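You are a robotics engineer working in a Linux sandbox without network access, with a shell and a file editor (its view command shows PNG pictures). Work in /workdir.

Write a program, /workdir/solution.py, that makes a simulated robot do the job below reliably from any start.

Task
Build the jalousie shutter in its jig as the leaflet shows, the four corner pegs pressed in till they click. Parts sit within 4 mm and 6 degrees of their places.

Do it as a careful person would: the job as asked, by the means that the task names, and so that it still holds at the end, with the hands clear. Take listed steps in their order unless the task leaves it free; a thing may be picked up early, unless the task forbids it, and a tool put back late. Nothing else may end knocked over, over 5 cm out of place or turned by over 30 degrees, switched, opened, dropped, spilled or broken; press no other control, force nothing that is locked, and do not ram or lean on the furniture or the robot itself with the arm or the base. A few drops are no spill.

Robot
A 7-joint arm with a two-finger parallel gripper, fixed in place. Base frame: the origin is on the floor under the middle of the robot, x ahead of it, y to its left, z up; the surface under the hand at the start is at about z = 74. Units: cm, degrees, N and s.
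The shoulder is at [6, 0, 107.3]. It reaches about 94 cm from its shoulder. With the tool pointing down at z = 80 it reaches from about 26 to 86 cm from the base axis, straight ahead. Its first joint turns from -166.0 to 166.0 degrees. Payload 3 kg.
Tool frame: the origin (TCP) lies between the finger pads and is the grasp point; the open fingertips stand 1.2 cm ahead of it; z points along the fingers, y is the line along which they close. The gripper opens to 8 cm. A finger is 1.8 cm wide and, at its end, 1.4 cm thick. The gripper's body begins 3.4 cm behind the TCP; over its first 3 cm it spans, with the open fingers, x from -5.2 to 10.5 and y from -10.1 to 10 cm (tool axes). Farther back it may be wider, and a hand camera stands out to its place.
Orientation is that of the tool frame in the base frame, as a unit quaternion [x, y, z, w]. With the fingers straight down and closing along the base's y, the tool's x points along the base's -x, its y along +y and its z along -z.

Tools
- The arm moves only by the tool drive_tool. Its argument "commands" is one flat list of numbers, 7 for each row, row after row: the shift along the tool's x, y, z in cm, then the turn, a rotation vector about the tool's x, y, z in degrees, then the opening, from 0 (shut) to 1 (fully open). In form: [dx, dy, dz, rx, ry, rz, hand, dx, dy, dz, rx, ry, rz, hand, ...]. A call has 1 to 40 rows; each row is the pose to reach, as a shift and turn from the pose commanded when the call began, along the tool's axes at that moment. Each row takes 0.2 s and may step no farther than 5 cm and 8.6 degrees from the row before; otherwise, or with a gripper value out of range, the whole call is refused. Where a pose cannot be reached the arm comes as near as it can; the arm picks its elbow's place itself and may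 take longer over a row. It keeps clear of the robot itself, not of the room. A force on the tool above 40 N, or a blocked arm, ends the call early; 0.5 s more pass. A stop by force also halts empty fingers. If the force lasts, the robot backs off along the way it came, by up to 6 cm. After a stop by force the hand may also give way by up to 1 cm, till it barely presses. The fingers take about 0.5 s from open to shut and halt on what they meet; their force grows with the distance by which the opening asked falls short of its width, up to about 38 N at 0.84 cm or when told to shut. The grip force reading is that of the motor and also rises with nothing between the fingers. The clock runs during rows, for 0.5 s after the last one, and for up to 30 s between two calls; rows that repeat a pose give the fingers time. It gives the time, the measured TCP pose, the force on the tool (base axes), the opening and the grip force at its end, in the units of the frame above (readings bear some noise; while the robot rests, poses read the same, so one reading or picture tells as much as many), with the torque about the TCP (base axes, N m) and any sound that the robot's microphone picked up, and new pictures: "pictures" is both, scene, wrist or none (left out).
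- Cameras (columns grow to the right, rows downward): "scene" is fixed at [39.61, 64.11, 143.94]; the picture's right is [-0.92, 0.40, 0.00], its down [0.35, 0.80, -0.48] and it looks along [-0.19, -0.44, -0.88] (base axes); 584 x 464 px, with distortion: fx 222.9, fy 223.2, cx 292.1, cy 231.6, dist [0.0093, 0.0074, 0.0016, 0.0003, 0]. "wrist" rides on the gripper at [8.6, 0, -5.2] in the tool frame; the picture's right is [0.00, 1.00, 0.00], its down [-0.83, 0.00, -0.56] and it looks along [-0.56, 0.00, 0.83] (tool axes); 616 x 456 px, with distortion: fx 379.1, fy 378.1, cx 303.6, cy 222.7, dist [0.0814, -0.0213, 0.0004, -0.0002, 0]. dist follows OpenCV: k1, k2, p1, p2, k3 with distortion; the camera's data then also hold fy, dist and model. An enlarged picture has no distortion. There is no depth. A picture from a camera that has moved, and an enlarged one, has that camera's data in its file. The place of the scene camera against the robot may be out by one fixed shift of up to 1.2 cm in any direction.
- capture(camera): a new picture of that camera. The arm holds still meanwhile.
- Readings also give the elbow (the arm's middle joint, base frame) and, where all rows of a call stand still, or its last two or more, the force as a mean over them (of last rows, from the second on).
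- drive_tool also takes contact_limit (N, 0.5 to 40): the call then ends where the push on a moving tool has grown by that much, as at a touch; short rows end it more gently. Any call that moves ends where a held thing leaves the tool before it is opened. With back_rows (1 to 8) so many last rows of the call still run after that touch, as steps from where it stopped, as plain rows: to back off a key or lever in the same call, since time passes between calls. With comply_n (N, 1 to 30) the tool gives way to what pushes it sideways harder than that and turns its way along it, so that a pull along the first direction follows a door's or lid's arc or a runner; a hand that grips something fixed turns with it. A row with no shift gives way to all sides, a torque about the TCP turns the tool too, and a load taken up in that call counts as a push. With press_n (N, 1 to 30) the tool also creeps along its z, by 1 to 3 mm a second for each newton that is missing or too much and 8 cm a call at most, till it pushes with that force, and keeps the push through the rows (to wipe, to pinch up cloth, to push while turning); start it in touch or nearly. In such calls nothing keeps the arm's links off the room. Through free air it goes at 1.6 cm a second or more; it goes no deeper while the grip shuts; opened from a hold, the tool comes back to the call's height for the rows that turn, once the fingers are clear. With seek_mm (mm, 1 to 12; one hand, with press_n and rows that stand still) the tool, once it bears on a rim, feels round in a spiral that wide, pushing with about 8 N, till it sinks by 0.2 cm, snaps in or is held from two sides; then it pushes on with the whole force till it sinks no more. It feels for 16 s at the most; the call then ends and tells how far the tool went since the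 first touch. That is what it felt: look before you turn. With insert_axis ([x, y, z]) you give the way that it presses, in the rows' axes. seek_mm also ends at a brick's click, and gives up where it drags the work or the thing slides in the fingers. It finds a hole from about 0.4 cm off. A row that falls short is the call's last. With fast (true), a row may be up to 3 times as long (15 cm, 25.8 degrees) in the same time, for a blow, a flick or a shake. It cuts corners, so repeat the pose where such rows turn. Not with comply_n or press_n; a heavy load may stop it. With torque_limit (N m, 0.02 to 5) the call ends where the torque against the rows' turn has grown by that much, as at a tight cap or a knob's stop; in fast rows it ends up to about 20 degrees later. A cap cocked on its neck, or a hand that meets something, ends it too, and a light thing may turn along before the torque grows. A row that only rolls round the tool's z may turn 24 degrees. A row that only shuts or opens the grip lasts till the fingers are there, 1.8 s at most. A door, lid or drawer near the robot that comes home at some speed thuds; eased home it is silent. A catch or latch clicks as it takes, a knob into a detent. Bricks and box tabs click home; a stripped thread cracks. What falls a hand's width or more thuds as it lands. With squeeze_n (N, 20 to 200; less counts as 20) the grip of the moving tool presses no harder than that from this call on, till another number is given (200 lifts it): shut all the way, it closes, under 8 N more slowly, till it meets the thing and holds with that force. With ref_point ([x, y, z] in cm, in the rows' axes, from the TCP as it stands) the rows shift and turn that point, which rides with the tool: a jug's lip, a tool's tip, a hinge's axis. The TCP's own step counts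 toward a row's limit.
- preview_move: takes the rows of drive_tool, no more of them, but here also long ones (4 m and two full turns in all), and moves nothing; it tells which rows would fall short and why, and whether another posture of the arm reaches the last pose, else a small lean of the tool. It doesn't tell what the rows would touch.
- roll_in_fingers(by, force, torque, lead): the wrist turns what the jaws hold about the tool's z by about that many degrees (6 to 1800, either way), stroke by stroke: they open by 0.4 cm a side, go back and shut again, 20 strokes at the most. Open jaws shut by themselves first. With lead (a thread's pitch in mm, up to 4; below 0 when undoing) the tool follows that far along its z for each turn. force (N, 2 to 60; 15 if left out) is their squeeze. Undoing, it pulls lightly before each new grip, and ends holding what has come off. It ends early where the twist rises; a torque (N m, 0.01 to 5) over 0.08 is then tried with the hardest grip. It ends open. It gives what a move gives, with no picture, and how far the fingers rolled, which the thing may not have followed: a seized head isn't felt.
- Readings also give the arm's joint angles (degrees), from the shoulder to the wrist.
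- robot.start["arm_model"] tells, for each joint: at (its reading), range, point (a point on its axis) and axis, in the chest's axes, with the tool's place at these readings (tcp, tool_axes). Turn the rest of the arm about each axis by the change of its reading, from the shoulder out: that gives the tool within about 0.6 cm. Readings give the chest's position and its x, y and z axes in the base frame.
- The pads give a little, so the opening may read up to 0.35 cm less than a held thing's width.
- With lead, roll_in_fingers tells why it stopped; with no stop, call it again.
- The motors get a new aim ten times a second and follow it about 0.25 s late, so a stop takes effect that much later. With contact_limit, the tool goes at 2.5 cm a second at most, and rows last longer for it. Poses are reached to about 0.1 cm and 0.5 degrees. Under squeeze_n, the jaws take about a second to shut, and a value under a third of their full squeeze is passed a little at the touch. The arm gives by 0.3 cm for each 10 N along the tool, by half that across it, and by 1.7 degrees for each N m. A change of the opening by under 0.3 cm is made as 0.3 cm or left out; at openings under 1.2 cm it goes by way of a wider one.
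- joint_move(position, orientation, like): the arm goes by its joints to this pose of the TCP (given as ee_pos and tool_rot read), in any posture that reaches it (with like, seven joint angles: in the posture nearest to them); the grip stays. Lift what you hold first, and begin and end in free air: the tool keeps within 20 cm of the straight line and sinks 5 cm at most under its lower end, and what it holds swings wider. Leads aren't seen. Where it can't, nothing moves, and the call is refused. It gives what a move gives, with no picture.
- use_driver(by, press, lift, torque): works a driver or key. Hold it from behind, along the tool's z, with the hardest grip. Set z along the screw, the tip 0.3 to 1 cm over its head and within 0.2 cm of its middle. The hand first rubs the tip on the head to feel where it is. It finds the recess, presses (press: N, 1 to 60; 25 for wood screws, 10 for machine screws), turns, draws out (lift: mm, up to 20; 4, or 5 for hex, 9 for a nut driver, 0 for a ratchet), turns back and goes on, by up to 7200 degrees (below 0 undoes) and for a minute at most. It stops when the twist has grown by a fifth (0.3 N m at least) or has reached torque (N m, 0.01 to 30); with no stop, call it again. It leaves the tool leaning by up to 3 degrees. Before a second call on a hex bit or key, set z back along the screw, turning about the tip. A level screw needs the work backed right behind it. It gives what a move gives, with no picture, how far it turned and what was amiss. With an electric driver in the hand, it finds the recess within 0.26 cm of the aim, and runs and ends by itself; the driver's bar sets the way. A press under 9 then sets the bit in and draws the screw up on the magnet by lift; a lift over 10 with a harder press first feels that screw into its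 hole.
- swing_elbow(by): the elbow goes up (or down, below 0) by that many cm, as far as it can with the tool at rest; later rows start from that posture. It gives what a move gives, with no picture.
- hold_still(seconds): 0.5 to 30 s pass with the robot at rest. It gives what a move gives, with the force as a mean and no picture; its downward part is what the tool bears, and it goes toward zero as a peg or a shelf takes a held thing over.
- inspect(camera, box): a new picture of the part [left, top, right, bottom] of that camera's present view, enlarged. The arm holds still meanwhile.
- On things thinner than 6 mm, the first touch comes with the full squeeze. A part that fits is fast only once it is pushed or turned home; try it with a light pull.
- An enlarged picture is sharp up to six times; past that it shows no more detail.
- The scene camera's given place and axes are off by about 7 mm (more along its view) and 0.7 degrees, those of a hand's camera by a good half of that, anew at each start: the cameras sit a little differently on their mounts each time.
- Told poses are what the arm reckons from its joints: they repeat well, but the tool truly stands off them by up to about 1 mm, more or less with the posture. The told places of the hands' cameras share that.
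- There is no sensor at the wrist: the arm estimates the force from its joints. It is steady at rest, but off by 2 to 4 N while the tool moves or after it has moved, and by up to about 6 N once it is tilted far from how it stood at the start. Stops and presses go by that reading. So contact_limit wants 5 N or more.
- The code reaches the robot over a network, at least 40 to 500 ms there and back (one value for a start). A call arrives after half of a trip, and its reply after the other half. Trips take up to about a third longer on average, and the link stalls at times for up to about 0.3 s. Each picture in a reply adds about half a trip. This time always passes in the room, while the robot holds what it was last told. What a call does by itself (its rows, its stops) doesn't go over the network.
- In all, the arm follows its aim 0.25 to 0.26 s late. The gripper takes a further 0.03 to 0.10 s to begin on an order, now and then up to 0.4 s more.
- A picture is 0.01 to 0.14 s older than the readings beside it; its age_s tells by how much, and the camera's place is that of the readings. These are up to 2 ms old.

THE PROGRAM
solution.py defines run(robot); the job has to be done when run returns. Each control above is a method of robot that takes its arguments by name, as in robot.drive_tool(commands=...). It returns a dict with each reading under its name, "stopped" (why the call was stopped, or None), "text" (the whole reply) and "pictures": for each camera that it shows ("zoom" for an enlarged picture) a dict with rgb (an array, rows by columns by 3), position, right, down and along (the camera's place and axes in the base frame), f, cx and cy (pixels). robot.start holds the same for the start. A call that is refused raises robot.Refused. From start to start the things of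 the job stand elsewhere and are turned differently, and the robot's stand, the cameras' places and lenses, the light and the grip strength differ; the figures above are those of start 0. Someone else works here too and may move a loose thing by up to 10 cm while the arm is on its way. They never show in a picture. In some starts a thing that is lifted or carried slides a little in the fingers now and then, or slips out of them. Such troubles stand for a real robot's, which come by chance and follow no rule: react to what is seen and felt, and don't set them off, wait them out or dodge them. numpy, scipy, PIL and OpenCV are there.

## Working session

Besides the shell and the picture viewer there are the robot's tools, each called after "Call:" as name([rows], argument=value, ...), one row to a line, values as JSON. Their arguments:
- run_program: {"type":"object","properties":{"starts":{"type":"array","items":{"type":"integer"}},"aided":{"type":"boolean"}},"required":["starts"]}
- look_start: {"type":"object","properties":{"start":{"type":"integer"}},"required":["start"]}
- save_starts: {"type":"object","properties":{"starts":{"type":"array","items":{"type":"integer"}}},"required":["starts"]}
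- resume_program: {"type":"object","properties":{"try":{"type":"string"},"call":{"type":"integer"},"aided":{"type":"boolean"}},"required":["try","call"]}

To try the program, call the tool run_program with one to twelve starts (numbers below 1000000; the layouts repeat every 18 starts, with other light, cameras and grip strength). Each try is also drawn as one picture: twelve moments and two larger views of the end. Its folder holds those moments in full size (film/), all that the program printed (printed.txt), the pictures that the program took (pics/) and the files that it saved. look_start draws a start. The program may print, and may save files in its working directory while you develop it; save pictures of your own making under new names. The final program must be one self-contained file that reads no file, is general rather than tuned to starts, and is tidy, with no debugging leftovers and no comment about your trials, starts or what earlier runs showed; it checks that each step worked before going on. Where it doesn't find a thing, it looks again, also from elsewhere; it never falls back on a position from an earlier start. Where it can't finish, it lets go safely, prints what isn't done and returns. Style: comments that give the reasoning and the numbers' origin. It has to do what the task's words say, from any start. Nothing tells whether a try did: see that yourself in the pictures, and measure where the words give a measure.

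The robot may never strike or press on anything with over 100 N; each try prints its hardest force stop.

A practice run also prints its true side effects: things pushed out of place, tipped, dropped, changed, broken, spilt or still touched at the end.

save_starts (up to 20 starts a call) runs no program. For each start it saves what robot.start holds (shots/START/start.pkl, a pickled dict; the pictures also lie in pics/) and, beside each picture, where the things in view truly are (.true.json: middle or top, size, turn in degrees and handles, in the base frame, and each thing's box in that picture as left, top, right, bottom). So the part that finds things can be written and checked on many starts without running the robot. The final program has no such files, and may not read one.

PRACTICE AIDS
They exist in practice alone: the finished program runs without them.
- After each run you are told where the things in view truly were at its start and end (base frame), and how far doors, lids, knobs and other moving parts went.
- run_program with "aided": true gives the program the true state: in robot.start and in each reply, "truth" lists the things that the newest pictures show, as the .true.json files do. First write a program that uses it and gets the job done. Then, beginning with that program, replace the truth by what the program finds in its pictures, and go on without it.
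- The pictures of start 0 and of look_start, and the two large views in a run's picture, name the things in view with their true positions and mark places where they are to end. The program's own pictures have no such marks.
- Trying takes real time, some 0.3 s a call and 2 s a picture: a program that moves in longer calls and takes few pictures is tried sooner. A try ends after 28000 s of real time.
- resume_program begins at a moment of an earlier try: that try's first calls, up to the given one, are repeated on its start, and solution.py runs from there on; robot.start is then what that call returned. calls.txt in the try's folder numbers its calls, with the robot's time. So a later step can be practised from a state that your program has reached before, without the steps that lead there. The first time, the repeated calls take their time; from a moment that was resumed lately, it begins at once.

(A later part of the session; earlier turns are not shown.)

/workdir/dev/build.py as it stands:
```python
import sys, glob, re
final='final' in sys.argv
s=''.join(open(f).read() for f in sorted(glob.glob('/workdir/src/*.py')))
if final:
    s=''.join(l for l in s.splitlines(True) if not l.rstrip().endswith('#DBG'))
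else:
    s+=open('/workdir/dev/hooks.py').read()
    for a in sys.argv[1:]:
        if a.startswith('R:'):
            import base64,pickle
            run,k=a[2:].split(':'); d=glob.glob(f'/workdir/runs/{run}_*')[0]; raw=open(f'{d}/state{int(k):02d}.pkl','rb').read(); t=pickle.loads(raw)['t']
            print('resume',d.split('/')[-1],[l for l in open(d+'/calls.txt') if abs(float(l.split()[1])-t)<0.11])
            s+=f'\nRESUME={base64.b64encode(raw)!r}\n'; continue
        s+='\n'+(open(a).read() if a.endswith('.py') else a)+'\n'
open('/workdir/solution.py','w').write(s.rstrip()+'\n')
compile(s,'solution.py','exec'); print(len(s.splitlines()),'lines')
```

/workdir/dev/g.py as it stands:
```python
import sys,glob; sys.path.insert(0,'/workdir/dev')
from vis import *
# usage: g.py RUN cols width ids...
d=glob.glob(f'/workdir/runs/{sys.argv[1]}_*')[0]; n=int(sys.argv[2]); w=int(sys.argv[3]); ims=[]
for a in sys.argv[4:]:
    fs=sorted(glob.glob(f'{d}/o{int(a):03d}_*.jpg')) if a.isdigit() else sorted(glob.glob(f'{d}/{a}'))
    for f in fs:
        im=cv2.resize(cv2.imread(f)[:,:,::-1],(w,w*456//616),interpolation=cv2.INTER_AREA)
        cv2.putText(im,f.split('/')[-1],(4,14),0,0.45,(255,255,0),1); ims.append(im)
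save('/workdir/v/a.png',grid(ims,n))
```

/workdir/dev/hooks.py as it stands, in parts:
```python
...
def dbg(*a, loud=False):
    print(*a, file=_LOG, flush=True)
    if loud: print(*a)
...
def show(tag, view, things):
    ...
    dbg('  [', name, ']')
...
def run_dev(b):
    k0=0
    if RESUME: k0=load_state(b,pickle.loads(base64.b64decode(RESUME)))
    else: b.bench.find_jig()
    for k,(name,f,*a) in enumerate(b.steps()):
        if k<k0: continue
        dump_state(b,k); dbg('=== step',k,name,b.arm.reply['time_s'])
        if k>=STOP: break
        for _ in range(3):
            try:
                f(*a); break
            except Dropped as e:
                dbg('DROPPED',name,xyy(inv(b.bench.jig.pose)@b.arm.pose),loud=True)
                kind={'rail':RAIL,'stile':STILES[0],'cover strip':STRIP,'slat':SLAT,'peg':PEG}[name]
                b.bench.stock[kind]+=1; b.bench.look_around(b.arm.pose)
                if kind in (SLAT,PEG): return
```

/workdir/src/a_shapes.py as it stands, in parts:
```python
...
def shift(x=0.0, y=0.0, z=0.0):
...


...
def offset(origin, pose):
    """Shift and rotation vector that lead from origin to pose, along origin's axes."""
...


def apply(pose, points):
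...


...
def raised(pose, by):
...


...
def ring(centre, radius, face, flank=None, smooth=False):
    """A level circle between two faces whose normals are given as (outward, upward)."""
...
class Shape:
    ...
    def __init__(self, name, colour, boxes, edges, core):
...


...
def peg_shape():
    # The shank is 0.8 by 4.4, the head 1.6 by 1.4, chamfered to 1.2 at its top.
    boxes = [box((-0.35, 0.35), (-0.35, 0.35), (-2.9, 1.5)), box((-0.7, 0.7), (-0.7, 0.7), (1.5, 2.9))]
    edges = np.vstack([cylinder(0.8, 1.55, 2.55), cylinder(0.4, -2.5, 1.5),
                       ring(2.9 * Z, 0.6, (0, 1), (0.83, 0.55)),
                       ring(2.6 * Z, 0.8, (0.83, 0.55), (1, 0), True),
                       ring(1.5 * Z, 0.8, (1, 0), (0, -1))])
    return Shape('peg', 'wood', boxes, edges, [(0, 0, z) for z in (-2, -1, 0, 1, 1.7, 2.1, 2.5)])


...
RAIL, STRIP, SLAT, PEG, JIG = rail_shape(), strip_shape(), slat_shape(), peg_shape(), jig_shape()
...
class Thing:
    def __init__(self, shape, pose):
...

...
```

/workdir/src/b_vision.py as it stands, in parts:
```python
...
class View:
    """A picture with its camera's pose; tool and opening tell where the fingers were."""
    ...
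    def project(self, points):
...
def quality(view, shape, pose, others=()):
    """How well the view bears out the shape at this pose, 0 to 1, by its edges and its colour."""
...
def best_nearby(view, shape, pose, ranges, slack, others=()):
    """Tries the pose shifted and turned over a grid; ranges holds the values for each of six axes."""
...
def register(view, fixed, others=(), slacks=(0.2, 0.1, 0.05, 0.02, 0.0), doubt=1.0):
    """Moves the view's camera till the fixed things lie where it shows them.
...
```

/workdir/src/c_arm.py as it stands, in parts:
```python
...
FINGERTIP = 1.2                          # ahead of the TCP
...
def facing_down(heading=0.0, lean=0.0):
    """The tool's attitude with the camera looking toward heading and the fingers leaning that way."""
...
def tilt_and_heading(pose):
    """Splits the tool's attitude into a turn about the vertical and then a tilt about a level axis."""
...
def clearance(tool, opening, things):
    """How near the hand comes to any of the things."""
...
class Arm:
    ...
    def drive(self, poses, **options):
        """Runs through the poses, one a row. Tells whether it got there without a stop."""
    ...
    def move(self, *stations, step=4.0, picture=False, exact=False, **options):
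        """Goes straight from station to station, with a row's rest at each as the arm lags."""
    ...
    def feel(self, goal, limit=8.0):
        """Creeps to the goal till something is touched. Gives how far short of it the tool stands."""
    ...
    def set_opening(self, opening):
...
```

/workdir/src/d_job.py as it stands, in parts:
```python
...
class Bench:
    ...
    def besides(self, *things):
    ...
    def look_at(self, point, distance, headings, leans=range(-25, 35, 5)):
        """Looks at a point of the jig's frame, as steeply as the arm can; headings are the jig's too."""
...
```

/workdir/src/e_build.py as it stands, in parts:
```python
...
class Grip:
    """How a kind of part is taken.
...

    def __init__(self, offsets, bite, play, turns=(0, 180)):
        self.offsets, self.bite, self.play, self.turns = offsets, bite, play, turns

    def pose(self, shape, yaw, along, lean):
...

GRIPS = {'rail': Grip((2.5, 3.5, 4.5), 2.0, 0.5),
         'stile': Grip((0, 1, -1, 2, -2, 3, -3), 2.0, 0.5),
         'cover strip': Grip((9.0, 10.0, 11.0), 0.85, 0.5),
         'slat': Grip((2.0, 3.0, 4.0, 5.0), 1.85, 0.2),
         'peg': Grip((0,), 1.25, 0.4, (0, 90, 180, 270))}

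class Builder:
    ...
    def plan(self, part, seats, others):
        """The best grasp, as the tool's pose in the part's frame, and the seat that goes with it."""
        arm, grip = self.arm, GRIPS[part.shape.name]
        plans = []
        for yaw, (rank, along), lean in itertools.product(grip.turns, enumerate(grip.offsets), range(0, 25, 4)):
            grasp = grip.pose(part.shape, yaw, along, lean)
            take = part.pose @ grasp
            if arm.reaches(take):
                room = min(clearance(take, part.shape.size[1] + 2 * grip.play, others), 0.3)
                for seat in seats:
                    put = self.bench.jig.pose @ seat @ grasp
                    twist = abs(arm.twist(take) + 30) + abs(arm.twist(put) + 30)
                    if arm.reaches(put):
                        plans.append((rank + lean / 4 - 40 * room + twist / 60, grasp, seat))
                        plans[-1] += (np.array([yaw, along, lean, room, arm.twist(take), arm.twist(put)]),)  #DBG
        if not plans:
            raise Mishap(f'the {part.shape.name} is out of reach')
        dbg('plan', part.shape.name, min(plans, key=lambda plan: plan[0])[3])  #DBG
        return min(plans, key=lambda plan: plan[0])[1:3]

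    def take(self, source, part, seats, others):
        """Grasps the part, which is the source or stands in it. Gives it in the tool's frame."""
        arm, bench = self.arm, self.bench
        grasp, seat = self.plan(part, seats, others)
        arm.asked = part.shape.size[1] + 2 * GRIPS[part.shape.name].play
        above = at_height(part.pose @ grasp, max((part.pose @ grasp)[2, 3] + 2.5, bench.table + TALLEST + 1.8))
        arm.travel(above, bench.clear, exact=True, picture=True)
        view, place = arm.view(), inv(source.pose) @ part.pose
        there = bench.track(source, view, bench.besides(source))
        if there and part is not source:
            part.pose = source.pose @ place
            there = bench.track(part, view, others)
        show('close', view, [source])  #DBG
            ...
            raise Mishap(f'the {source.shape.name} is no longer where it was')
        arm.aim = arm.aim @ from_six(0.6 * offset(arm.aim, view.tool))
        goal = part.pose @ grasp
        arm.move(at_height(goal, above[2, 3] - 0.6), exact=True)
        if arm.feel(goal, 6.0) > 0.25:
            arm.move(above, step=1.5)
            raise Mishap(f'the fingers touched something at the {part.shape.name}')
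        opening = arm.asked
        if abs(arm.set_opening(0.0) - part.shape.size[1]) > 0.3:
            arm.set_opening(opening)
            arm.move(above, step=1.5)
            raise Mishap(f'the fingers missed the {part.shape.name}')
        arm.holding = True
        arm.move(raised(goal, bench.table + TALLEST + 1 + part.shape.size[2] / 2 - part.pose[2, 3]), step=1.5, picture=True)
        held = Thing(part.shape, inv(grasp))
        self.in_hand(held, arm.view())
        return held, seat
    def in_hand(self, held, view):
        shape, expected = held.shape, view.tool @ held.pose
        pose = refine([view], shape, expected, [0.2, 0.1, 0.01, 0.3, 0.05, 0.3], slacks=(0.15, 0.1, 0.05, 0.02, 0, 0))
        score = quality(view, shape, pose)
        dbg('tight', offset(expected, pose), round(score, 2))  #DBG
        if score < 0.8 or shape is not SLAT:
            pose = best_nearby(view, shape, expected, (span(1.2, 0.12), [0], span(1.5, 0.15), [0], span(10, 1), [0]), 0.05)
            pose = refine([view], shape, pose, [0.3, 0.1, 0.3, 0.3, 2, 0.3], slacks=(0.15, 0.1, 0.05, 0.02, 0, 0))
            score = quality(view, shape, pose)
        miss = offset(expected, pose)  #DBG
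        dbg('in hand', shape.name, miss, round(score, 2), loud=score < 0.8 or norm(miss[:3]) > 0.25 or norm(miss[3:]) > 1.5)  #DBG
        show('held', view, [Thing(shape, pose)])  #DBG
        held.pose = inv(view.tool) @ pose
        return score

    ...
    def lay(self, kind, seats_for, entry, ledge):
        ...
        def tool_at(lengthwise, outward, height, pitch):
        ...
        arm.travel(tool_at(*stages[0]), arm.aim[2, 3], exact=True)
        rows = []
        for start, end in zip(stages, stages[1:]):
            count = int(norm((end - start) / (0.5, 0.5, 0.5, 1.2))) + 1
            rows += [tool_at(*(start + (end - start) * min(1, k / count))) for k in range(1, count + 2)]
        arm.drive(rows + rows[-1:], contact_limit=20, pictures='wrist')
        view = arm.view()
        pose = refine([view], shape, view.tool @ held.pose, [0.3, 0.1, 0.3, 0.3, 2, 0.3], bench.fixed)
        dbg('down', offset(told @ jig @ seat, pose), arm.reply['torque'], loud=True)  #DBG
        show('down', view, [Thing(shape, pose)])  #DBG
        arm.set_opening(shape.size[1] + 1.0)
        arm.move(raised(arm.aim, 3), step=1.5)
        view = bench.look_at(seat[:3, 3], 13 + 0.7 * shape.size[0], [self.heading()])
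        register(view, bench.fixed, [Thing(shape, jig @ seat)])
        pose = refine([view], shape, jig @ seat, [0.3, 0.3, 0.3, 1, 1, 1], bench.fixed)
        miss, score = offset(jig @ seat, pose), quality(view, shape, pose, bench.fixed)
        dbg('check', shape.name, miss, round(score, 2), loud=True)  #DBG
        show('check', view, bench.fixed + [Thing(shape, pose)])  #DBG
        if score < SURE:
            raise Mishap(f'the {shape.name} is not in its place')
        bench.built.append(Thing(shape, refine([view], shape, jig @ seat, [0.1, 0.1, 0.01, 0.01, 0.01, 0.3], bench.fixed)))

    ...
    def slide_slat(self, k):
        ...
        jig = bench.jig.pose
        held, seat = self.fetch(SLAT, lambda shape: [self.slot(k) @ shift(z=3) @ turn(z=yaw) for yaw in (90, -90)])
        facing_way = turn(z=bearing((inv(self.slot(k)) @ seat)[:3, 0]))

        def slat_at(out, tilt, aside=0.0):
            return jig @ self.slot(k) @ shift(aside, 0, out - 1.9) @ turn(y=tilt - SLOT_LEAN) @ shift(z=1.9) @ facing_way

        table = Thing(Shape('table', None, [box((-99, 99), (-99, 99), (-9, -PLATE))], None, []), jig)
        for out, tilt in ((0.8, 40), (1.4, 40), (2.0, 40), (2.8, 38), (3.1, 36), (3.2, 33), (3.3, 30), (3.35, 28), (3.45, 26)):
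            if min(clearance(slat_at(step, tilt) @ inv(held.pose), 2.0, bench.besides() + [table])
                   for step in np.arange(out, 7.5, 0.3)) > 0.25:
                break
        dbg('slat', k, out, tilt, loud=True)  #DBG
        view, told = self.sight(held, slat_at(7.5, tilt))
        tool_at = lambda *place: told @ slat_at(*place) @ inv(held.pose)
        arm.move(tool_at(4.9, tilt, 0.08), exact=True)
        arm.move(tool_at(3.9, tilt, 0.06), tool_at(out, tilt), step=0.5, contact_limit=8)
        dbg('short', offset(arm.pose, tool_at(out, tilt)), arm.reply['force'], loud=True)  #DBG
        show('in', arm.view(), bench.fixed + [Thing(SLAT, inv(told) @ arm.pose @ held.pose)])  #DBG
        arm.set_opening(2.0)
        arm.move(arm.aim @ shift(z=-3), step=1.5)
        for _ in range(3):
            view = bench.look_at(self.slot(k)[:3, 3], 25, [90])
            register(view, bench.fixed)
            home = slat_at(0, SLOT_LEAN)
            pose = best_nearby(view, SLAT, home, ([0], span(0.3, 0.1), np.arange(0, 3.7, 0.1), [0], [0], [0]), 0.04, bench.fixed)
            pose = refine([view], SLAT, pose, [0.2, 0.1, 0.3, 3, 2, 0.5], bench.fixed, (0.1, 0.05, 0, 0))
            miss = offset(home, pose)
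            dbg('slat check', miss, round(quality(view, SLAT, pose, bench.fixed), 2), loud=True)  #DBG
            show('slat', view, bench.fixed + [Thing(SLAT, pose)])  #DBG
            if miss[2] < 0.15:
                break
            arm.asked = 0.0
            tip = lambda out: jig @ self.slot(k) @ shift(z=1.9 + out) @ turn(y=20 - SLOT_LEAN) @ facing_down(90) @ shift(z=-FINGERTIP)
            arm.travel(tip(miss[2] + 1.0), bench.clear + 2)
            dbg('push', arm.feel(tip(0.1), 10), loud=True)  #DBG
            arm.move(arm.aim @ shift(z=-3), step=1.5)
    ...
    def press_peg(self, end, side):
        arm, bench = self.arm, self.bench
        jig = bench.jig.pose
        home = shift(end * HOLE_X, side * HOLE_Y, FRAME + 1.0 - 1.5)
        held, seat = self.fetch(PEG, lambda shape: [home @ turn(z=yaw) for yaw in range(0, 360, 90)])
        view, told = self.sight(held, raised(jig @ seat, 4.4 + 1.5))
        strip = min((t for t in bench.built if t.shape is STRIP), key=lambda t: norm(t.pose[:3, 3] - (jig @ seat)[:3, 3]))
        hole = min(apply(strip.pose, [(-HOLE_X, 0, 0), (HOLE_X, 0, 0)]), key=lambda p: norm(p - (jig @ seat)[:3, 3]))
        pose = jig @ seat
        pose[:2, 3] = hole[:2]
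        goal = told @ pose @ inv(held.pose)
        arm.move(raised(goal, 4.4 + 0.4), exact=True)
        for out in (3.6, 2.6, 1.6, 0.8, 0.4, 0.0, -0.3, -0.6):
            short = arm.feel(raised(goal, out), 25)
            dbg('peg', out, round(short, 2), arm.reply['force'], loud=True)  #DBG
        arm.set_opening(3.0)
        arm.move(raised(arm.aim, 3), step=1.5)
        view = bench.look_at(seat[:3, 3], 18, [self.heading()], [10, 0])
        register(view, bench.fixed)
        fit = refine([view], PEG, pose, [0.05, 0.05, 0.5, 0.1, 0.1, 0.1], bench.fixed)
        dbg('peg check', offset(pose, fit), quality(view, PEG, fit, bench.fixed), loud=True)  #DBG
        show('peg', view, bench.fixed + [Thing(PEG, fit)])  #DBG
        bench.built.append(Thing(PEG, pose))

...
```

```bash
cd /workdir && python3 - <<'EOF'
import re
p='src/e_build.py'; s=open(p).read()
s=s.replace("""    def __init__(self, offsets, bite, play, turns=(0, 180)):
        self.offsets, self.bite, self.play, self.turns = offsets, bite, play, turns
""","""    def __init__(self, offsets, bite, width, play, turns=(0, 180)):
        self.offsets, self.bite, self.width, self.play, self.turns = offsets, bite, width, play, turns
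""")
s=s.replace("""Grip((2.5, 3.5, 4.5), 2.0, 0.5)""","Grip((2.5, 3.5, 4.5), 2.0, 3.4, 0.5)").replace("-3), 2.0, 0.5)","-3), 2.0, 2.8, 0.5)").replace("0.85, 0.5)","0.85, 2.8, 0.5)").replace("1.85, 0.2)","1.85, 0.6, 0.2)")
s=s.replace("Grip((0,), 1.25, 0.4, (0, 90, 180, 270))","Grip((0,), 3.3, 0.8, 0.8)")
s=s.replace("clearance(take, part.shape.size[1] + 2 * grip.play","clearance(take, grip.width + 2 * grip.play")
s=s.replace("arm.asked = part.shape.size[1] + 2 * GRIPS[part.shape.name].play","arm.asked = GRIPS[part.shape.name].width + 2 * GRIPS[part.shape.name].play")
s=s.replace("if abs(arm.set_opening(0.0) - part.shape.size[1]) > 0.3:","if abs(arm.set_opening(0.0) - GRIPS[part.shape.name].width) > 0.3:")
s=s.replace("if score < 0.8 or shape is not SLAT:","if shape is not PEG and (score < 0.8 or shape is not SLAT):")
s=s.replace("""        miss = offset(expected, pose)  #DBG
""","""        if shape is PEG: zoom(self.arm, view, apply(pose, [(0,0,-2.9),(0,0,2.0)]), 'pegzoom')  #DBG
        miss = offset(expected, pose)  #DBG
""")
a=s.index("        for out in (3.6, 2.6"); b=s.index("        view = bench.look_at(seat[:3, 3], 18")
s=s[:a]+"""        short = arm.feel(raised(goal, 2.25), 10)
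        dbg('peg', round(short, 2), arm.reply['force'], loud=True)  #DBG
        show('in', arm.view(), bench.fixed)  #DBG
        arm.set_opening(2.6)
        arm.move(raised(arm.aim, 4.5), step=1.5, picture=True)
        view = arm.view()
        register(view, bench.fixed)
        fit = best_nearby(view, PEG, pose, ([0], [0], np.arange(0, 3, 0.1), [0], [0], [0]), 0.04, bench.fixed)
        dbg('standing', offset(pose, fit), quality(view, PEG, fit, bench.fixed), loud=True)  #DBG
        show('peg', view, bench.fixed + [Thing(PEG, fit)])  #DBG
        arm.set_opening(0.0)
        tip = lambda out: told @ shift(*pose[:3, 3]) @ shift(z=2.9 + FINGERTIP + out) @ facing_down(tilt_and_heading(goal)[1])
        dbg('touch', arm.feel(tip(0), 6), arm.reply['force'], loud=True)  #DBG
        for press in (12, 20, 28):
            arm.drive([arm.aim] * 6, press_n=press)
            dbg('press', press, offset(tip(0), arm.pose), arm.reply['force'], arm.reply['text'].split('\\n')[-3:], loud=True)  #DBG
        arm.move(raised(arm.pose, 3), step=1.5)
"""+s[b:]
open(p,'w').write(s)
p='src/a_shapes.py'; s=open(p).read()
s=s.replace("""                       ring(1.5 * Z, 0.8, (1, 0), (0, -1))])""","""                       ring(1.5 * Z, 0.8, (1, 0), (0, -1)),
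                       ring(-2.9 * Z, 0.29, (0.95, -0.3), (0, -1))])""")
open(p,'w').write(s)
open('dev/hooks.py','a').write('''
def zoom(arm, view, points, tag):
    uv=view.project(points)[0]; c=uv.mean(0); h=max(abs(uv-c).max()+15,40)
    c=np.clip(c,(h*1.35,h),(616-h*1.35,456-h))
    r=arm.robot.inspect(camera='wrist',box=[int(c[0]-h*1.35),int(c[1]-h),int(c[0]+h*1.35),int(c[1]+h)])
    p=r['pictures']['zoom']; dbg('zoom',{k:(v if k!='rgb' else np.shape(v)) for k,v in p.items()})
    v=View({**p,'position':p['position']-np.median(arm.camera_shifts,axis=0)},arm.mount); v.tool,v.opening=view.tool,view.opening
    show(tag,v,[])
''')
EOF
python3 dev/build.py STOP=17 R:018:15
```

```text
resume 018_start0 ['191 554.4 s swing_elbow\n']
1256 lines
```

Call:
resume_program(try="018_start0", call=191)

```text
start 0: the program ran to its end; ended at 639 s after 41 calls; force stops 0; side effects: none; picture: runs/019_start0/film.png
truly, at the start (base frame, cm): short blue rail middle [48.1, 24.7, 75.9], turned 48.0 degrees; slotted blue stile middle [22.6, 67.0, 75.9], turned 39.0 degrees; dark blue cover strip middle [11.3, 76.0, 74.5], turned 46.0 degrees; short blue rail middle [59.2, 26.0, 75.9], turned 34.0 degrees; slotted blue stile middle [17.3, 73.8, 75.9], turned 44.0 degrees; dark blue cover strip middle [7.2, 83.8, 74.5], turned 47.0 degrees; white slat middle [65.4, 46.8, 76.7], turned -41.0 degrees; white slat middle [67.3, 45.2, 76.7], turned -41.0 degrees; white slat middle [69.1, 43.7, 76.7], turned -41.0 degrees; white slat middle [70.9, 42.1, 76.7], turned -41.0 degrees; white slat middle [72.7, 40.5, 76.7], turned -41.0 degrees; white slat middle [74.5, 39.0, 76.7], turned -41.0 degrees; white slat middle [76.3, 37.4, 76.7], turned -41.0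 degrees; white slat middle [78.1, 35.8, 76.7], turned -41.0 degrees; white slat middle [80.0, 34.2, 76.7], turned -41.0 degrees; corner peg middle [17.5, 49.0, 77.3], turned -45.0 degrees
truly, at the end (base frame, cm): short blue rail middle [30.2, 66.0, 76.8], turned -45.0 degrees; slotted blue stile middle [34.9, 49.1, 76.8], turned -45.0 degrees; dark blue cover strip middle [47.1, 61.3, 79.2], turned 135.0 degrees; short blue rail middle [51.9, 44.4, 76.8], turned -45.0 degrees; slotted blue stile middle [47.1, 61.3, 76.8], turned -45.0 degrees; dark blue cover strip middle [34.8, 49.1, 79.2], turned 135.0 degrees; white slat middle [37.2, 59.0, 76.9], turned -45.0 degrees; white slat middle [39.1, 57.1, 76.9], turned -45.0 degrees; white slat middle [40.9, 55.1, 76.9], turned -45.0 degrees; white slat middle [42.9, 53.3, 76.9], turned -45.0 degrees; white slat middle [44.8, 51.3, 76.9], turned -45.0 degrees; white slat middle [46.7, 49.5, 76.9], turned -45.0 degrees; white slat middle [48.6, 47.5, 76.9], turned -45.0 degrees; white slat middle [35.2, 60.8, 76.9], turned -45.0 degrees; white slat middle [33.2, 62.7, 76.9], turned -45.0 degrees; corner peg middle [17.5, 49.1, 77.3], turned -45.0 degrees
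in hand peg [ 0.04  0.04  0.   -0.02 -0.   -0.  ] 0.66
peg 0.24 [-1.6, -0.6, 3.9]
standing [-0.   0.   2.5  0.   0.   0. ] 0.8666666666666667
touch 1.924582061835996 [0.6, 0.2, 0.9]
press 12 [-0.   -0.16 -1.87  0.36 -1.37  0.08] [1.0, -1.0, 11.6] ["joints allow a turn about the tool's z of: [190.0, -150.0]", 'chest position: [-0.01, -0.02, 107.3]', 'chest axes: [[1.0, 0.0, 0.0001], [0.0, 1.0, 0.0003], [-0.0001, -0.0003, 1.0]]']
press 20 [-0.04 -0.18 -0.39  0.2  -1.18  0.18] [-0.2, -1.8, 10.6] ["joints allow a turn about the tool's z of: [190.0, -150.0]", 'chest position: [-0.01, -0.02, 107.3]', 'chest axes: [[1.0, 0.0, 0.0001], [0.0, 1.0, 0.0003], [-0.0001, -0.0003, 1.0]]']
press 28 [-0.02 -0.16  0.05  0.45 -1.16  0.18] [-5.0, -12.0, 28.4] ['chest position: [-0.05, -0.11, 107.31]', 'chest axes: [[1.0, 0.0, 0.0004], [0.0, 1.0, 0.001], [-0.0004, -0.001, 1.0]]', 'heard: snap']
peg check [ 0.   -0.03 -0.05  0.    0.   -0.  ] 0.8461538461538461
peg 0.2 [-1.1, -1.4, 4.6]
standing [-0.  -0.   2.3  0.   0.   0. ] 0.8
touch 2.0011178484921786 [-0.9, -0.8, 0.1]
press 12 [-0.14 -0.04 -1.88 -0.   -0.55 -0.15] [-2.8, -2.4, 11.9] ["joints allow a turn about the tool's z of: [140.0, -230.0]", 'chest position: [-0.04, -0.03, 107.3]', 'chest axes: [[1.0, 0.0, 0.0003], [0.0, 1.0, 0.0003], [-0.0003, -0.0003, 1.0]]']
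press 20 [-0.08 -0.02 -0.58 -0.05 -0.44 -0.15] [-1.6, -1.1, 9.8] ["joints allow a turn about the tool's z of: [140.0, -230.0]", 'chest position: [-0.03, -0.02, 107.3]', 'chest axes: [[1.0, 0.0, 0.0002], [0.0, 1.0, 0.0002], [-0.0002, -0.0002, 1.0]]']
press 28 [-0.06 -0.03 -0.   -0.05 -0.44 -0.15] [-8.5, -7.4, 27.7] ['chest position: [-0.09, -0.05, 107.3]', 'chest axes: [[1.0, 0.0, 0.0007], [0.0, 1.0, 0.0006], [-0.0007, -0.0006, 1.0]]', 'heard: snap']
peg check [ 0.   -0.03 -0.02  0.    0.   -0.  ] 0.8974358974358975
```

```bash
cd /workdir && ls runs/019_start0/*.jpg | xargs -n1 basename | tr '\n' ' '; grep -n "zoom\|press_n" runs/019_start0/log.txt | cut -c1-400; python3 dev/g.py 019 3 616 1 2 4 6 7 8 9 10 11
```

```text
o001_close.jpg o002_pegzoom.jpg o003_held.jpg o004_pegzoom.jpg o005_held.jpg o006_hover.jpg o007_in.jpg o008_peg.jpg o009_peg.jpg o010_close.jpg o011_pegzoom.jpg o012_held.jpg o013_pegzoom.jpg o014_held.jpg o015_hover.jpg o016_in.jpg o017_peg.jpg o018_peg.jpg 12:zoom {'position': array([32.19, 34.39, 89.63]), 'right': array([-0.7 , -0.71,  0.  ]), 'down': array([-0.56,  0.55,  0.62]), 'along': array([-0.44,  0.43, -0.79]), 'f': 893.5, 'cx': 291.0, 'cy': -82.3, 'age_s': 0.107, 'rgb': (456, 616, 3)}
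13:  [ o002_pegzoom ]
18:zoom {'position': array([42.53, 65.83, 89.79]), 'right': array([-0.71, -0.71, -0.  ]), 'down': array([-0.56,  0.55,  0.62]), 'along': array([-0.44,  0.44, -0.79]), 'f': 897.1, 'cx': 289.6, 'cy': -84.5, 'age_s': 0.116, 'rgb': (456, 616, 3)}
19:  [ o004_pegzoom ]
35:  t=588.7 [36.31 72.31 84.24] miss [ 0.03  0.16 -0.05  0.04 -0.51  0.  ] F [1.0, -1.0, 11.6] op 0.0 28.7 j [ 56  62  19  57 -18  62 -61] {'press_n': 12}  
37:  t=590.7 [36.3  72.35 82.76] miss [ 0.02  0.12 -1.52  0.19 -0.55 -0.11] F [-0.2, -1.8, 10.6] op 0.0 27.6 j [ 56  64  19  57 -18  61 -61] {'press_n': 20}  
39:  t=592.7 [36.3  72.32 82.32] miss [-0.03 -0.03 -0.44 -0.26 -0.02  0.  ] F [-5.0, -12.0, 28.4] op 0.0 28.4 j [ 56  64  19  56 -18  61 -61] {'press_n': 28}  ['heard: snap']
57:zoom {'position': array([29.12, 37.4 , 90.14]), 'right': array([-0.7 , -0.71, -0.  ]), 'down': array([-0.59,  0.58,  0.56]), 'along': array([-0.4 ,  0.4 , -0.83]), 'f': 921.0, 'cx': 290.3, 'cy': -98.8, 'age_s': 0.118, 'rgb': (456, 616, 3)}
58:  [ o011_pegzoom ]
63:zoom {'position': array([51.7 , 44.56, 90.36]), 'right': array([-0.71,  0.71, -0.01]), 'down': array([0.58, 0.59, 0.56]), 'along': array([ 0.4 ,  0.4 , -0.83]), 'f': 921.0, 'cx': 290.3, 'cy': -98.8, 'age_s': 0.105, 'rgb': (456, 616, 3)}
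64:  [ o013_pegzoom ]
80:  t=631.7 [58.14 50.71 84.17] miss [ 0.08 -0.01 -0.12 -0.03  0.36  0.  ] F [-2.8, -2.4, 11.9] op 0.0 27.5 j [48 47 -5 82  4 50 -4] {'press_n': 12}  
82:  t=633.7 [58.09 50.69 82.87] miss [-0.01 -0.03 -1.38  0.03  0.15 -0.  ] F [-1.6, -1.1, 9.8] op 0.0 28.2 j [48 49 -5 82  4 49 -4] {'press_n': 20}  
84:  t=635.7 [58.08 50.66 82.29] miss [-0.03  0.01 -0.58 -0.   -0.   -0.  ] F [-8.5, -7.4, 27.7] op 0.0 27.9 j [48 49 -4 82  4 49 -4] {'press_n': 28}  ['heard: snap']
```

View /workdir/v/a.png

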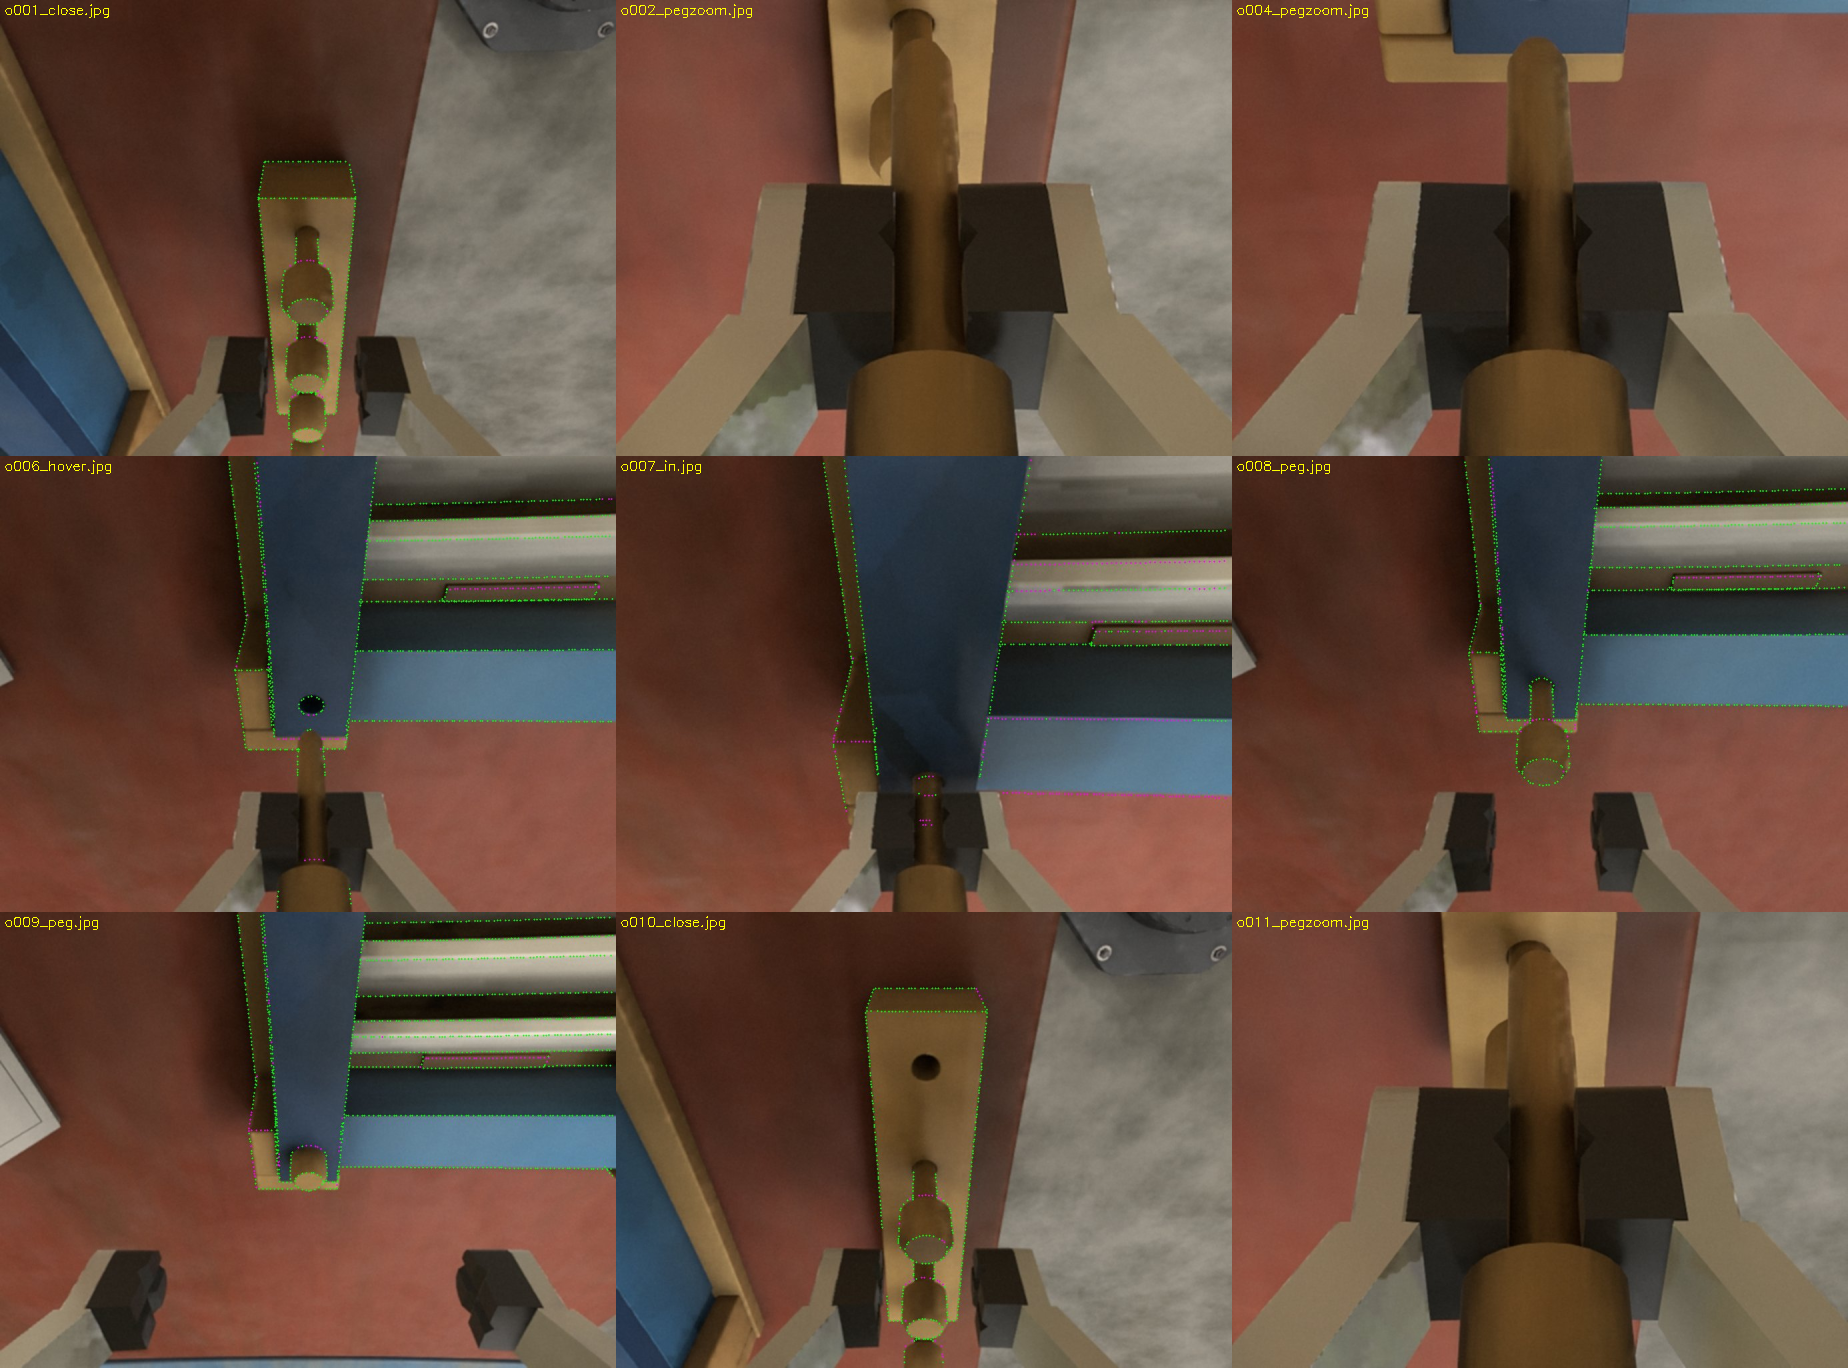

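```bash
cd /workdir && python3 - <<'EOF'
p='src/e_build.py'; s=open(p).read()
s=s.replace("""        if shape is PEG: zoom(self.arm, view, apply(pose, [(0,0,-2.9),(0,0,2.0)]), 'pegzoom')  #DBG
""","""        if shape is PEG: zoom(self.arm, view, apply(pose, [(0,0,-2.9),(0,0,2.0)]), 'pegzoom')  #DBG
        if shape is SLAT: zoom(self.arm, view, apply(pose, [(-np.sign(held.pose[0,0])*-7.9*np.sign(held.pose[0,3]*held.pose[0,0])*np.sign(held.pose[0,0])*-1,0,-1.9),(0,0,1.9)])[:0].tolist()+apply(view.tool,[(-9.9,0,3),(-9.9,0,-1),(0,0,1)]).tolist(), 'slatzoom')  #DBG
""")
a=s.index("        for press in (12, 20, 28)"); b=s.index("        arm.move(raised(arm.pose, 3), step=1.5)\n        view = bench.look_at(seat[:3, 3], 18")
s=s[:a]+"""        for press in (22, 26, 30):
            arm.drive([arm.aim] * 10, press_n=press)
            dbg('press', press, offset(tip(0), arm.pose), arm.reply['force'], 'snap' in arm.reply['text'], loud=True)  #DBG
            if 'snap' in arm.reply['text']:
                break
"""+s[b:]
s=s.replace("""        arm.move(tool_at(4.9, tilt, 0.08), exact=True)
        arm.move(tool_at(3.9, tilt, 0.06), tool_at(out, tilt), step=0.5, contact_limit=8)""","""        arm.move(tool_at(4.9, tilt, -0.1), exact=True)
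        arm.move(tool_at(3.9, tilt, 0.06), tool_at(out, tilt), step=0.5, contact_limit=15)""")
a=s.index("        for out, tilt in ((0.8, 40)"); b=s.index("        dbg('slat', k, out")
s=s[:a]+"""        out, tilt = max(((0.8, 40), (1.4, 40), (2.0, 40), (2.8, 38), (3.1, 36), (3.2, 33), (3.3, 30), (3.35, 28), (3.45, 26)),
                        key=lambda way: min(0.25, *(clearance(slat_at(out, way[1]) @ inv(held.pose), 2.0, bench.besides() + [table])
                                                    for out in np.arange(way[0], 7.5, 0.3))))
"""+s[b:]
open(p,'w').write(s)
p='dev/hooks.py'; s=open(p).read()
s=s.replace("""                if kind in (SLAT,PEG): return
""","""                if kind in (SLAT,PEG): return
            except Mishap as e:
                dbg('MISHAP',name,e,loud=True); return
""")
s=s.replace("uv=view.project(points)[0];","uv=view.project(np.array(points))[0];").replace("h=max(abs(uv-c).max()+15,40)","h=min(220,max(abs(uv-c).max()+15,40))")
open(p,'w').write(s)
EOF
sed -i "s/dbg('down', offset(told @ jig @ seat, pose), arm.reply\['torque'\], loud=True)/dbg('down', offset(told @ jig @ seat, pose), arm.reply['torque'])/; s/dbg('slat', k, out, tilt, loud=True)/dbg('slat', k, out, tilt)/; s/dbg('short', offset(arm.pose, tool_at(out, tilt)), arm.reply\['force'\], loud=True)/dbg('short', offset(arm.pose, tool_at(out, tilt)), arm.reply['force'], loud=bool(arm.reply['stopped']))/; s/round(quality(view, SLAT, pose, bench.fixed), 2), loud=True)/round(quality(view, SLAT, pose, bench.fixed), 2), loud=norm(miss[:3])>0.2)/; s/dbg('check', shape.name, miss, round(score, 2), loud=True)/dbg('check', shape.name, miss, round(score, 2), loud=norm(miss[:3])>0.2 or score<0.8)/" src/e_build.py
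sed -i "s/dbg('touch', arm.feel(tip(0), 6), arm.reply\['force'\], loud=True)/dbg('touch', arm.feel(tip(0), 6), arm.reply['force'])/; s/dbg('standing', offset(pose, fit), quality(view, PEG, fit, bench.fixed), loud=True)/dbg('standing', offset(pose, fit), quality(view, PEG, fit, bench.fixed))/" src/e_build.py
python3 dev/build.py
```

```text
1256 lines
```

Call:
run_program(starts=[1,2,3,4])

```text
start 1: the program ran to its end; ended at 210 s after 66 calls; force stops 0; side effects: none; picture: runs/020_start1/film.png
truly, at the start (base frame, cm): short blue rail middle [49.0, 21.2, 75.9], turned 35.0 degrees; slotted blue stile middle [22.7, 68.3, 75.9], turned 51.0 degrees; dark blue cover strip middle [16.5, 80.7, 74.5], turned 45.0 degrees; short blue rail middle [58.6, 27.2, 75.9], turned 40.0 degrees; slotted blue stile middle [16.7, 72.4, 75.9], turned 46.0 degrees; dark blue cover strip middle [5.9, 83.8, 74.5], turned 52.0 degrees; white slat middle [65.2, 38.8, 76.7], turned -45.0 degrees; white slat middle [66.9, 37.1, 76.7], turned -45.0 degrees; white slat middle [68.6, 35.4, 76.7], turned -45.0 degrees; white slat middle [70.3, 33.7, 76.7], turned -45.0 degrees; white slat middle [72.0, 32.0, 76.7], turned -45.0 degrees; white slat middle [73.7, 30.3, 76.7], turned -45.0 degrees; white slat middle [75.4, 28.6, 76.7], turned -45.0 degrees; white slat middle [77.1, 26.9, 76.7], turned -45.0 degrees; white slat middle [78.8, 25.2, 76.7], turned -45.0 degrees; corner peg middle [22.8, 53.6, 77.3], turned -52.0 degrees
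truly, at the end (base frame, cm): short blue rail middle [30.1, 66.0, 76.8], turned -45.0 degrees; slotted blue stile middle [34.9, 49.1, 76.8], turned -45.0 degrees; dark blue cover strip middle [16.5, 80.7, 74.5], turned 45.0 degrees; short blue rail middle [51.9, 44.3, 76.8], turned -45.0 degrees; slotted blue stile middle [46.8, 60.9, 78.3], turned -45.0 degrees; dark blue cover strip middle [5.9, 83.8, 74.5], turned 52.0 degrees; white slat middle [65.2, 38.8, 76.7], turned -45.0 degrees; white slat middle [66.9, 37.1, 76.7], turned -45.0 degrees; white slat middle [68.6, 35.4, 76.7], turned -45.0 degrees; white slat middle [70.3, 33.7, 76.7], turned -45.0 degrees; white slat middle [72.0, 32.0, 76.7], turned -45.0 degrees; white slat middle [73.7, 30.3, 76.7], turned -45.0 degrees; white slat middle [75.4, 28.6, 76.7], turned -45.0 degrees; white slat middle [77.1, 26.9, 76.7], turned -45.0 degrees; white slat middle [78.8, 25.2, 76.7], turned -45.0 degrees; corner peg middle [22.8, 53.6, 77.3], turned -52.0 degrees
mishap a part slipped out of the fingers
mishap the rail is no longer where it was
check stile [ 0.1   0.21 -0.01 -0.08  0.02  0.04] 0.22
MISHAP stile the stile is not in its place

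start 2: the program ran to its end; ended at 710 s after 300 calls; force stops 0; side effects: jal peg on the floor; picture: runs/020_start2/film.png
truly, at the start (base frame, cm): short blue rail middle [53.7, 17.0, 75.9], turned 49.0 degrees; slotted blue stile middle [21.9, 66.8, 75.9], turned 39.0 degrees; dark blue cover strip middle [18.1, 83.9, 74.5], turned 46.0 degrees; short blue rail middle [55.5, 28.7, 75.9], turned 59.0 degrees; slotted blue stile middle [17.0, 73.7, 75.9], turned 43.0 degrees; dark blue cover strip middle [11.7, 84.2, 74.5], turned 45.0 degrees; white slat middle [72.1, 46.9, 76.7], turned -77.0 degrees; white slat middle [72.6, 44.5, 76.7], turned -77.0 degrees; white slat middle [73.2, 42.2, 76.7], turned -77.0 degrees; white slat middle [73.7, 39.9, 76.7], turned -77.0 degrees; white slat middle [74.3, 37.5, 76.7], turned -77.0 degrees; white slat middle [74.8, 35.2, 76.7], turned -77.0 degrees; white slat middle [75.4, 32.9, 76.7], turned -77.0 degrees; white slat middle [75.9, 30.5, 76.7], turned -77.0 degrees; white slat middle [76.5, 28.2, 76.7], turned -77.0 degrees; corner peg middle [25.3, 45.5, 77.3], turned -48.0 degrees
truly, at the end (base frame, cm): short blue rail middle [51.8, 44.4, 76.8], turned -45.0 degrees; slotted blue stile middle [34.9, 49.1, 76.8], turned -45.0 degrees; dark blue cover strip middle [47.1, 61.3, 79.2], turned 135.0 degrees; short blue rail middle [30.1, 66.0, 76.8], turned -45.0 degrees; slotted blue stile middle [47.1, 61.3, 76.8], turned -45.0 degrees; dark blue cover strip middle [34.9, 49.1, 79.2], turned 135.0 degrees; white slat middle [33.2, 62.8, 76.9], turned -45.0 degrees; white slat middle [35.1, 60.8, 76.9], turned -45.0 degrees; white slat middle [37.1, 59.0, 76.9], turned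 -45.0 degrees; white slat middle [39.1, 57.1, 76.9], turned -45.0 degrees; white slat middle [41.0, 55.2, 76.9], turned -45.0 degrees; white slat middle [42.9, 53.3, 76.9], turned -45.0 degrees; white slat middle [44.8, 51.4, 76.9], turned -45.0 degrees; white slat middle [46.7, 49.6, 76.9], turned -45.0 degrees; white slat middle [48.6, 47.6, 76.9], turned -45.0 degrees; corner peg middle [36.2, 72.1, 78.1], turned -45.0 degrees
mishap a part slipped out of the fingers
slat check [-0.    0.1   0.2   0.39  0.    0.01] 0.69
push 0.808730174598837
slat check [ 0.01  0.1   0.2   0.39 -0.03  0.01] 0.74
push 0.8445162309646236
in hand cover strip [-0.   -0.01 -0.29 -0.    1.76 -0.06] 0.98
in hand cover strip [ 0.01 -0.01  0.09  0.   -0.2   0.1 ] 0.69
in hand cover strip [-0.05 -0.02 -0.64 -0.    3.97 -0.12] 0.67
peg 0.18 [-2.3, -2.1, 4.3]
press 22 [-0.05 -0.13 -0.09  0.24 -1.78  0.17] [-1.2, -4.9, 14.4] True
peg check [ 0.   -0.01  0.11  0.    0.   -0.  ] 0.8974358974358975
in hand peg [-0.   -0.    0.    0.01 -0.    0.  ] 0.74
peg 0.3 [-1.5, -2.0, 5.1]
press 22 [-0.11  0.03  0.05  0.19 -0.1  -0.11] [-5.3, -3.0, 17.1] True
peg check [ 0.    0.03 -0.06 -0.    0.    0.  ] 0.8974358974358975
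peg 0.21 [-1.5, -0.9, 3.7]
press 22 [-0.14  0.   -0.07  0.4   0.22 -0.09] [-2.5, -4.1, 18.2] True
peg check [ 0.   -0.02 -0.02  0.   -0.   -0.  ] 0.9736842105263158
peg 2.45 [-0.5, 0.0, 3.4]
press 22 [-0.07  0.03  1.32  0.   -0.01 -0.18] [-3.8, -2.3, 22.5] False
press 26 [-0.12  0.02  1.32 -0.04  0.1  -0.33] [-4.3, -3.0, 24.6] False
press 30 [-0.14  0.02  1.32  0.   -0.   -0.33] [-6.0, -4.3, 29.5] False
peg check [ 0.    0.    0.25 -0.    0.    0.  ] 0.05608974358974359

start 3: the program ran to its end; ended at 136 s after 41 calls; force stops 0; side effects: none; picture: runs/020_start3/film.png
truly, at the start (base frame, cm): short blue rail middle [49.0, 20.6, 75.9], turned 46.0 degrees; slotted blue stile middle [22.7, 68.1, 75.9], turned 51.0 degrees; dark blue cover strip middle [11.8, 76.9, 74.5], turned 46.0 degrees; short blue rail middle [55.2, 26.9, 75.9], turned 45.0 degrees; slotted blue stile middle [20.4, 77.1, 75.9], turned 44.0 degrees; dark blue cover strip middle [4.9, 83.6, 74.5], turned 56.0 degrees; white slat middle [61.1, 37.3, 76.7], turned -7.0 degrees; white slat middle [63.5, 37.0, 76.7], turned -7.0 degrees; white slat middle [65.9, 36.7, 76.7], turned -7.0 degrees; white slat middle [68.3, 36.4, 76.7], turned -7.0 degrees; white slat middle [70.6, 36.1, 76.7], turned -7.0 degrees; white slat middle [73.0, 35.8, 76.7], turned -7.0 degrees; white slat middle [75.4, 35.5, 76.7], turned -7.0 degrees; white slat middle [77.8, 35.2, 76.7], turned -7.0 degrees; white slat middle [80.2, 34.9, 76.7], turned -7.0 degrees; corner peg middle [19.5, 55.5, 77.3], turned -45.0 degrees
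truly, at the end (base frame, cm): short blue rail middle [30.2, 66.1, 76.8], turned -45.0 degrees; slotted blue stile middle [22.7, 68.1, 75.9], turned 51.0 degrees; dark blue cover strip middle [11.8, 76.9, 74.5], turned 46.0 degrees; short blue rail middle [51.3, 44.8, 78.9], turned -45.0 degrees; slotted blue stile middle [20.4, 77.1, 75.9], turned 44.0 degrees; dark blue cover strip middle [4.9, 83.6, 74.5], turned 56.0 degrees; white slat middle [61.1, 37.3, 76.7], turned -7.0 degrees; white slat middle [63.5, 37.0, 76.7], turned -7.0 degrees; white slat middle [65.9, 36.7, 76.7], turned -7.0 degrees; white slat middle [68.3, 36.4, 76.7], turned -7.0 degrees; white slat middle [70.6, 36.1, 76.7], turned -7.0 degrees; white slat middle [73.0, 35.8, 76.7], turned -7.0 degrees; white slat middle [75.4, 35.5, 76.7], turned -7.0 degrees; white slat middle [77.8, 35.2, 76.7], turned -7.0 degrees; white slat middle [80.2, 34.9, 76.7], turned -7.0 degrees; corner peg middle [19.5, 55.5, 77.3], turned -45.0 degrees
mishap the rail is no longer where it was
in hand rail [-0.35  0.03  0.27  0.04  0.87 -0.08] 0.48
in hand rail [ 0.35  0.15 -0.23 -0.01 -0.96 -0.16] 1.0
in hand rail [-0.05  0.09  0.13  0.08  0.54 -0.24] 0.42
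DROPPED rail [  9.41  -5.02   9.04 -89.85]
in hand rail [  0.18  -0.01   0.43  -0.01 -11.5    0.01] 0.43
in hand rail [ 0.03 -0.01 -0.16 -0.    1.05 -0.02] 0.46
check rail [-0.   -0.07  0.05  0.03 -0.07  0.3 ] 0.13
MISHAP rail the rail is not in its place

start 4: the program ran to its end; ended at 148 s after 47 calls; force stops 0; side effects: none; picture: runs/020_start4/film.png
truly, at the start (base frame, cm): short blue rail middle [50.9, -22.5, 75.9], turned 1.0 degrees; slotted blue stile middle [69.9, 33.4, 75.9], turned -1.0 degrees; dark blue cover strip middle [64.0, 45.7, 74.5], turned -2.0 degrees; short blue rail middle [57.3, -21.6, 75.9], turned -4.0 degrees; slotted blue stile middle [67.3, 40.1, 75.9], turned 0.0 degrees; dark blue cover strip middle [69.9, 56.4, 74.5], turned -16.0 degrees; white slat middle [69.2, -13.5, 76.7], turned -84.0 degrees; white slat middle [69.5, -15.9, 76.7], turned -84.0 degrees; white slat middle [69.7, -18.3, 76.7], turned -84.0 degrees; white slat middle [69.9, -20.7, 76.7], turned -84.0 degrees; white slat middle [70.2, -23.1, 76.7], turned -84.0 degrees; white slat middle [70.4, -25.5, 76.7], turned -84.0 degrees; white slat middle [70.6, -27.9, 76.7], turned -84.0 degrees; white slat middle [70.9, -30.3, 76.7], turned -84.0 degrees; white slat middle [71.1, -32.6, 76.7], turned -84.0 degrees; corner peg middle [49.2, 14.3, 77.3], turned -81.0 degrees
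truly, at the end (base frame, cm): short blue rail middle [67.9, -5.3, 76.8], turned -90.0 degrees; slotted blue stile middle [59.4, 9.9, 79.1], turned -92.0 degrees; dark blue cover strip middle [64.0, 45.7, 74.5], turned -2.0 degrees; short blue rail middle [68.0, 25.3, 76.8], turned -90.0 degrees; slotted blue stile middle [67.3, 40.1, 75.9], turned 0.0 degrees; dark blue cover strip middle [69.9, 56.4, 74.5], turned -16.0 degrees; white slat middle [69.2, -13.5, 76.7], turned -84.0 degrees; white slat middle [69.5, -15.9, 76.7], turned -84.0 degrees; white slat middle [69.7, -18.3, 76.7], turned -84.0 degrees; corner peg middle [49.2, 14.3, 77.3], turned -81.0 degrees; corner peg middle [49.8, 10.3, 77.3], turned -81.0 degrees; corner peg middle [50.4, 6.4, 77.3], turned -81.0 degrees; corner peg middle [51.0, 2.4, 77.3], turned -81.0 degrees; peg stand middle [50.1, 8.3, 75.3], turned -81.0 degrees; leaflet middle [94.5, 4.0, 87.3], turned -81.0 degrees
in hand stile [-0.12  0.01 -0.14  0.   -4.14 -0.08] 0.85
in hand stile [-0.24  0.02  0.2   0.    4.32  0.1 ] 0.86
check stile [ 0.01 -0.11  0.03  0.04  0.08  0.23] 0.14
MISHAP stile the stile is not in its place
```

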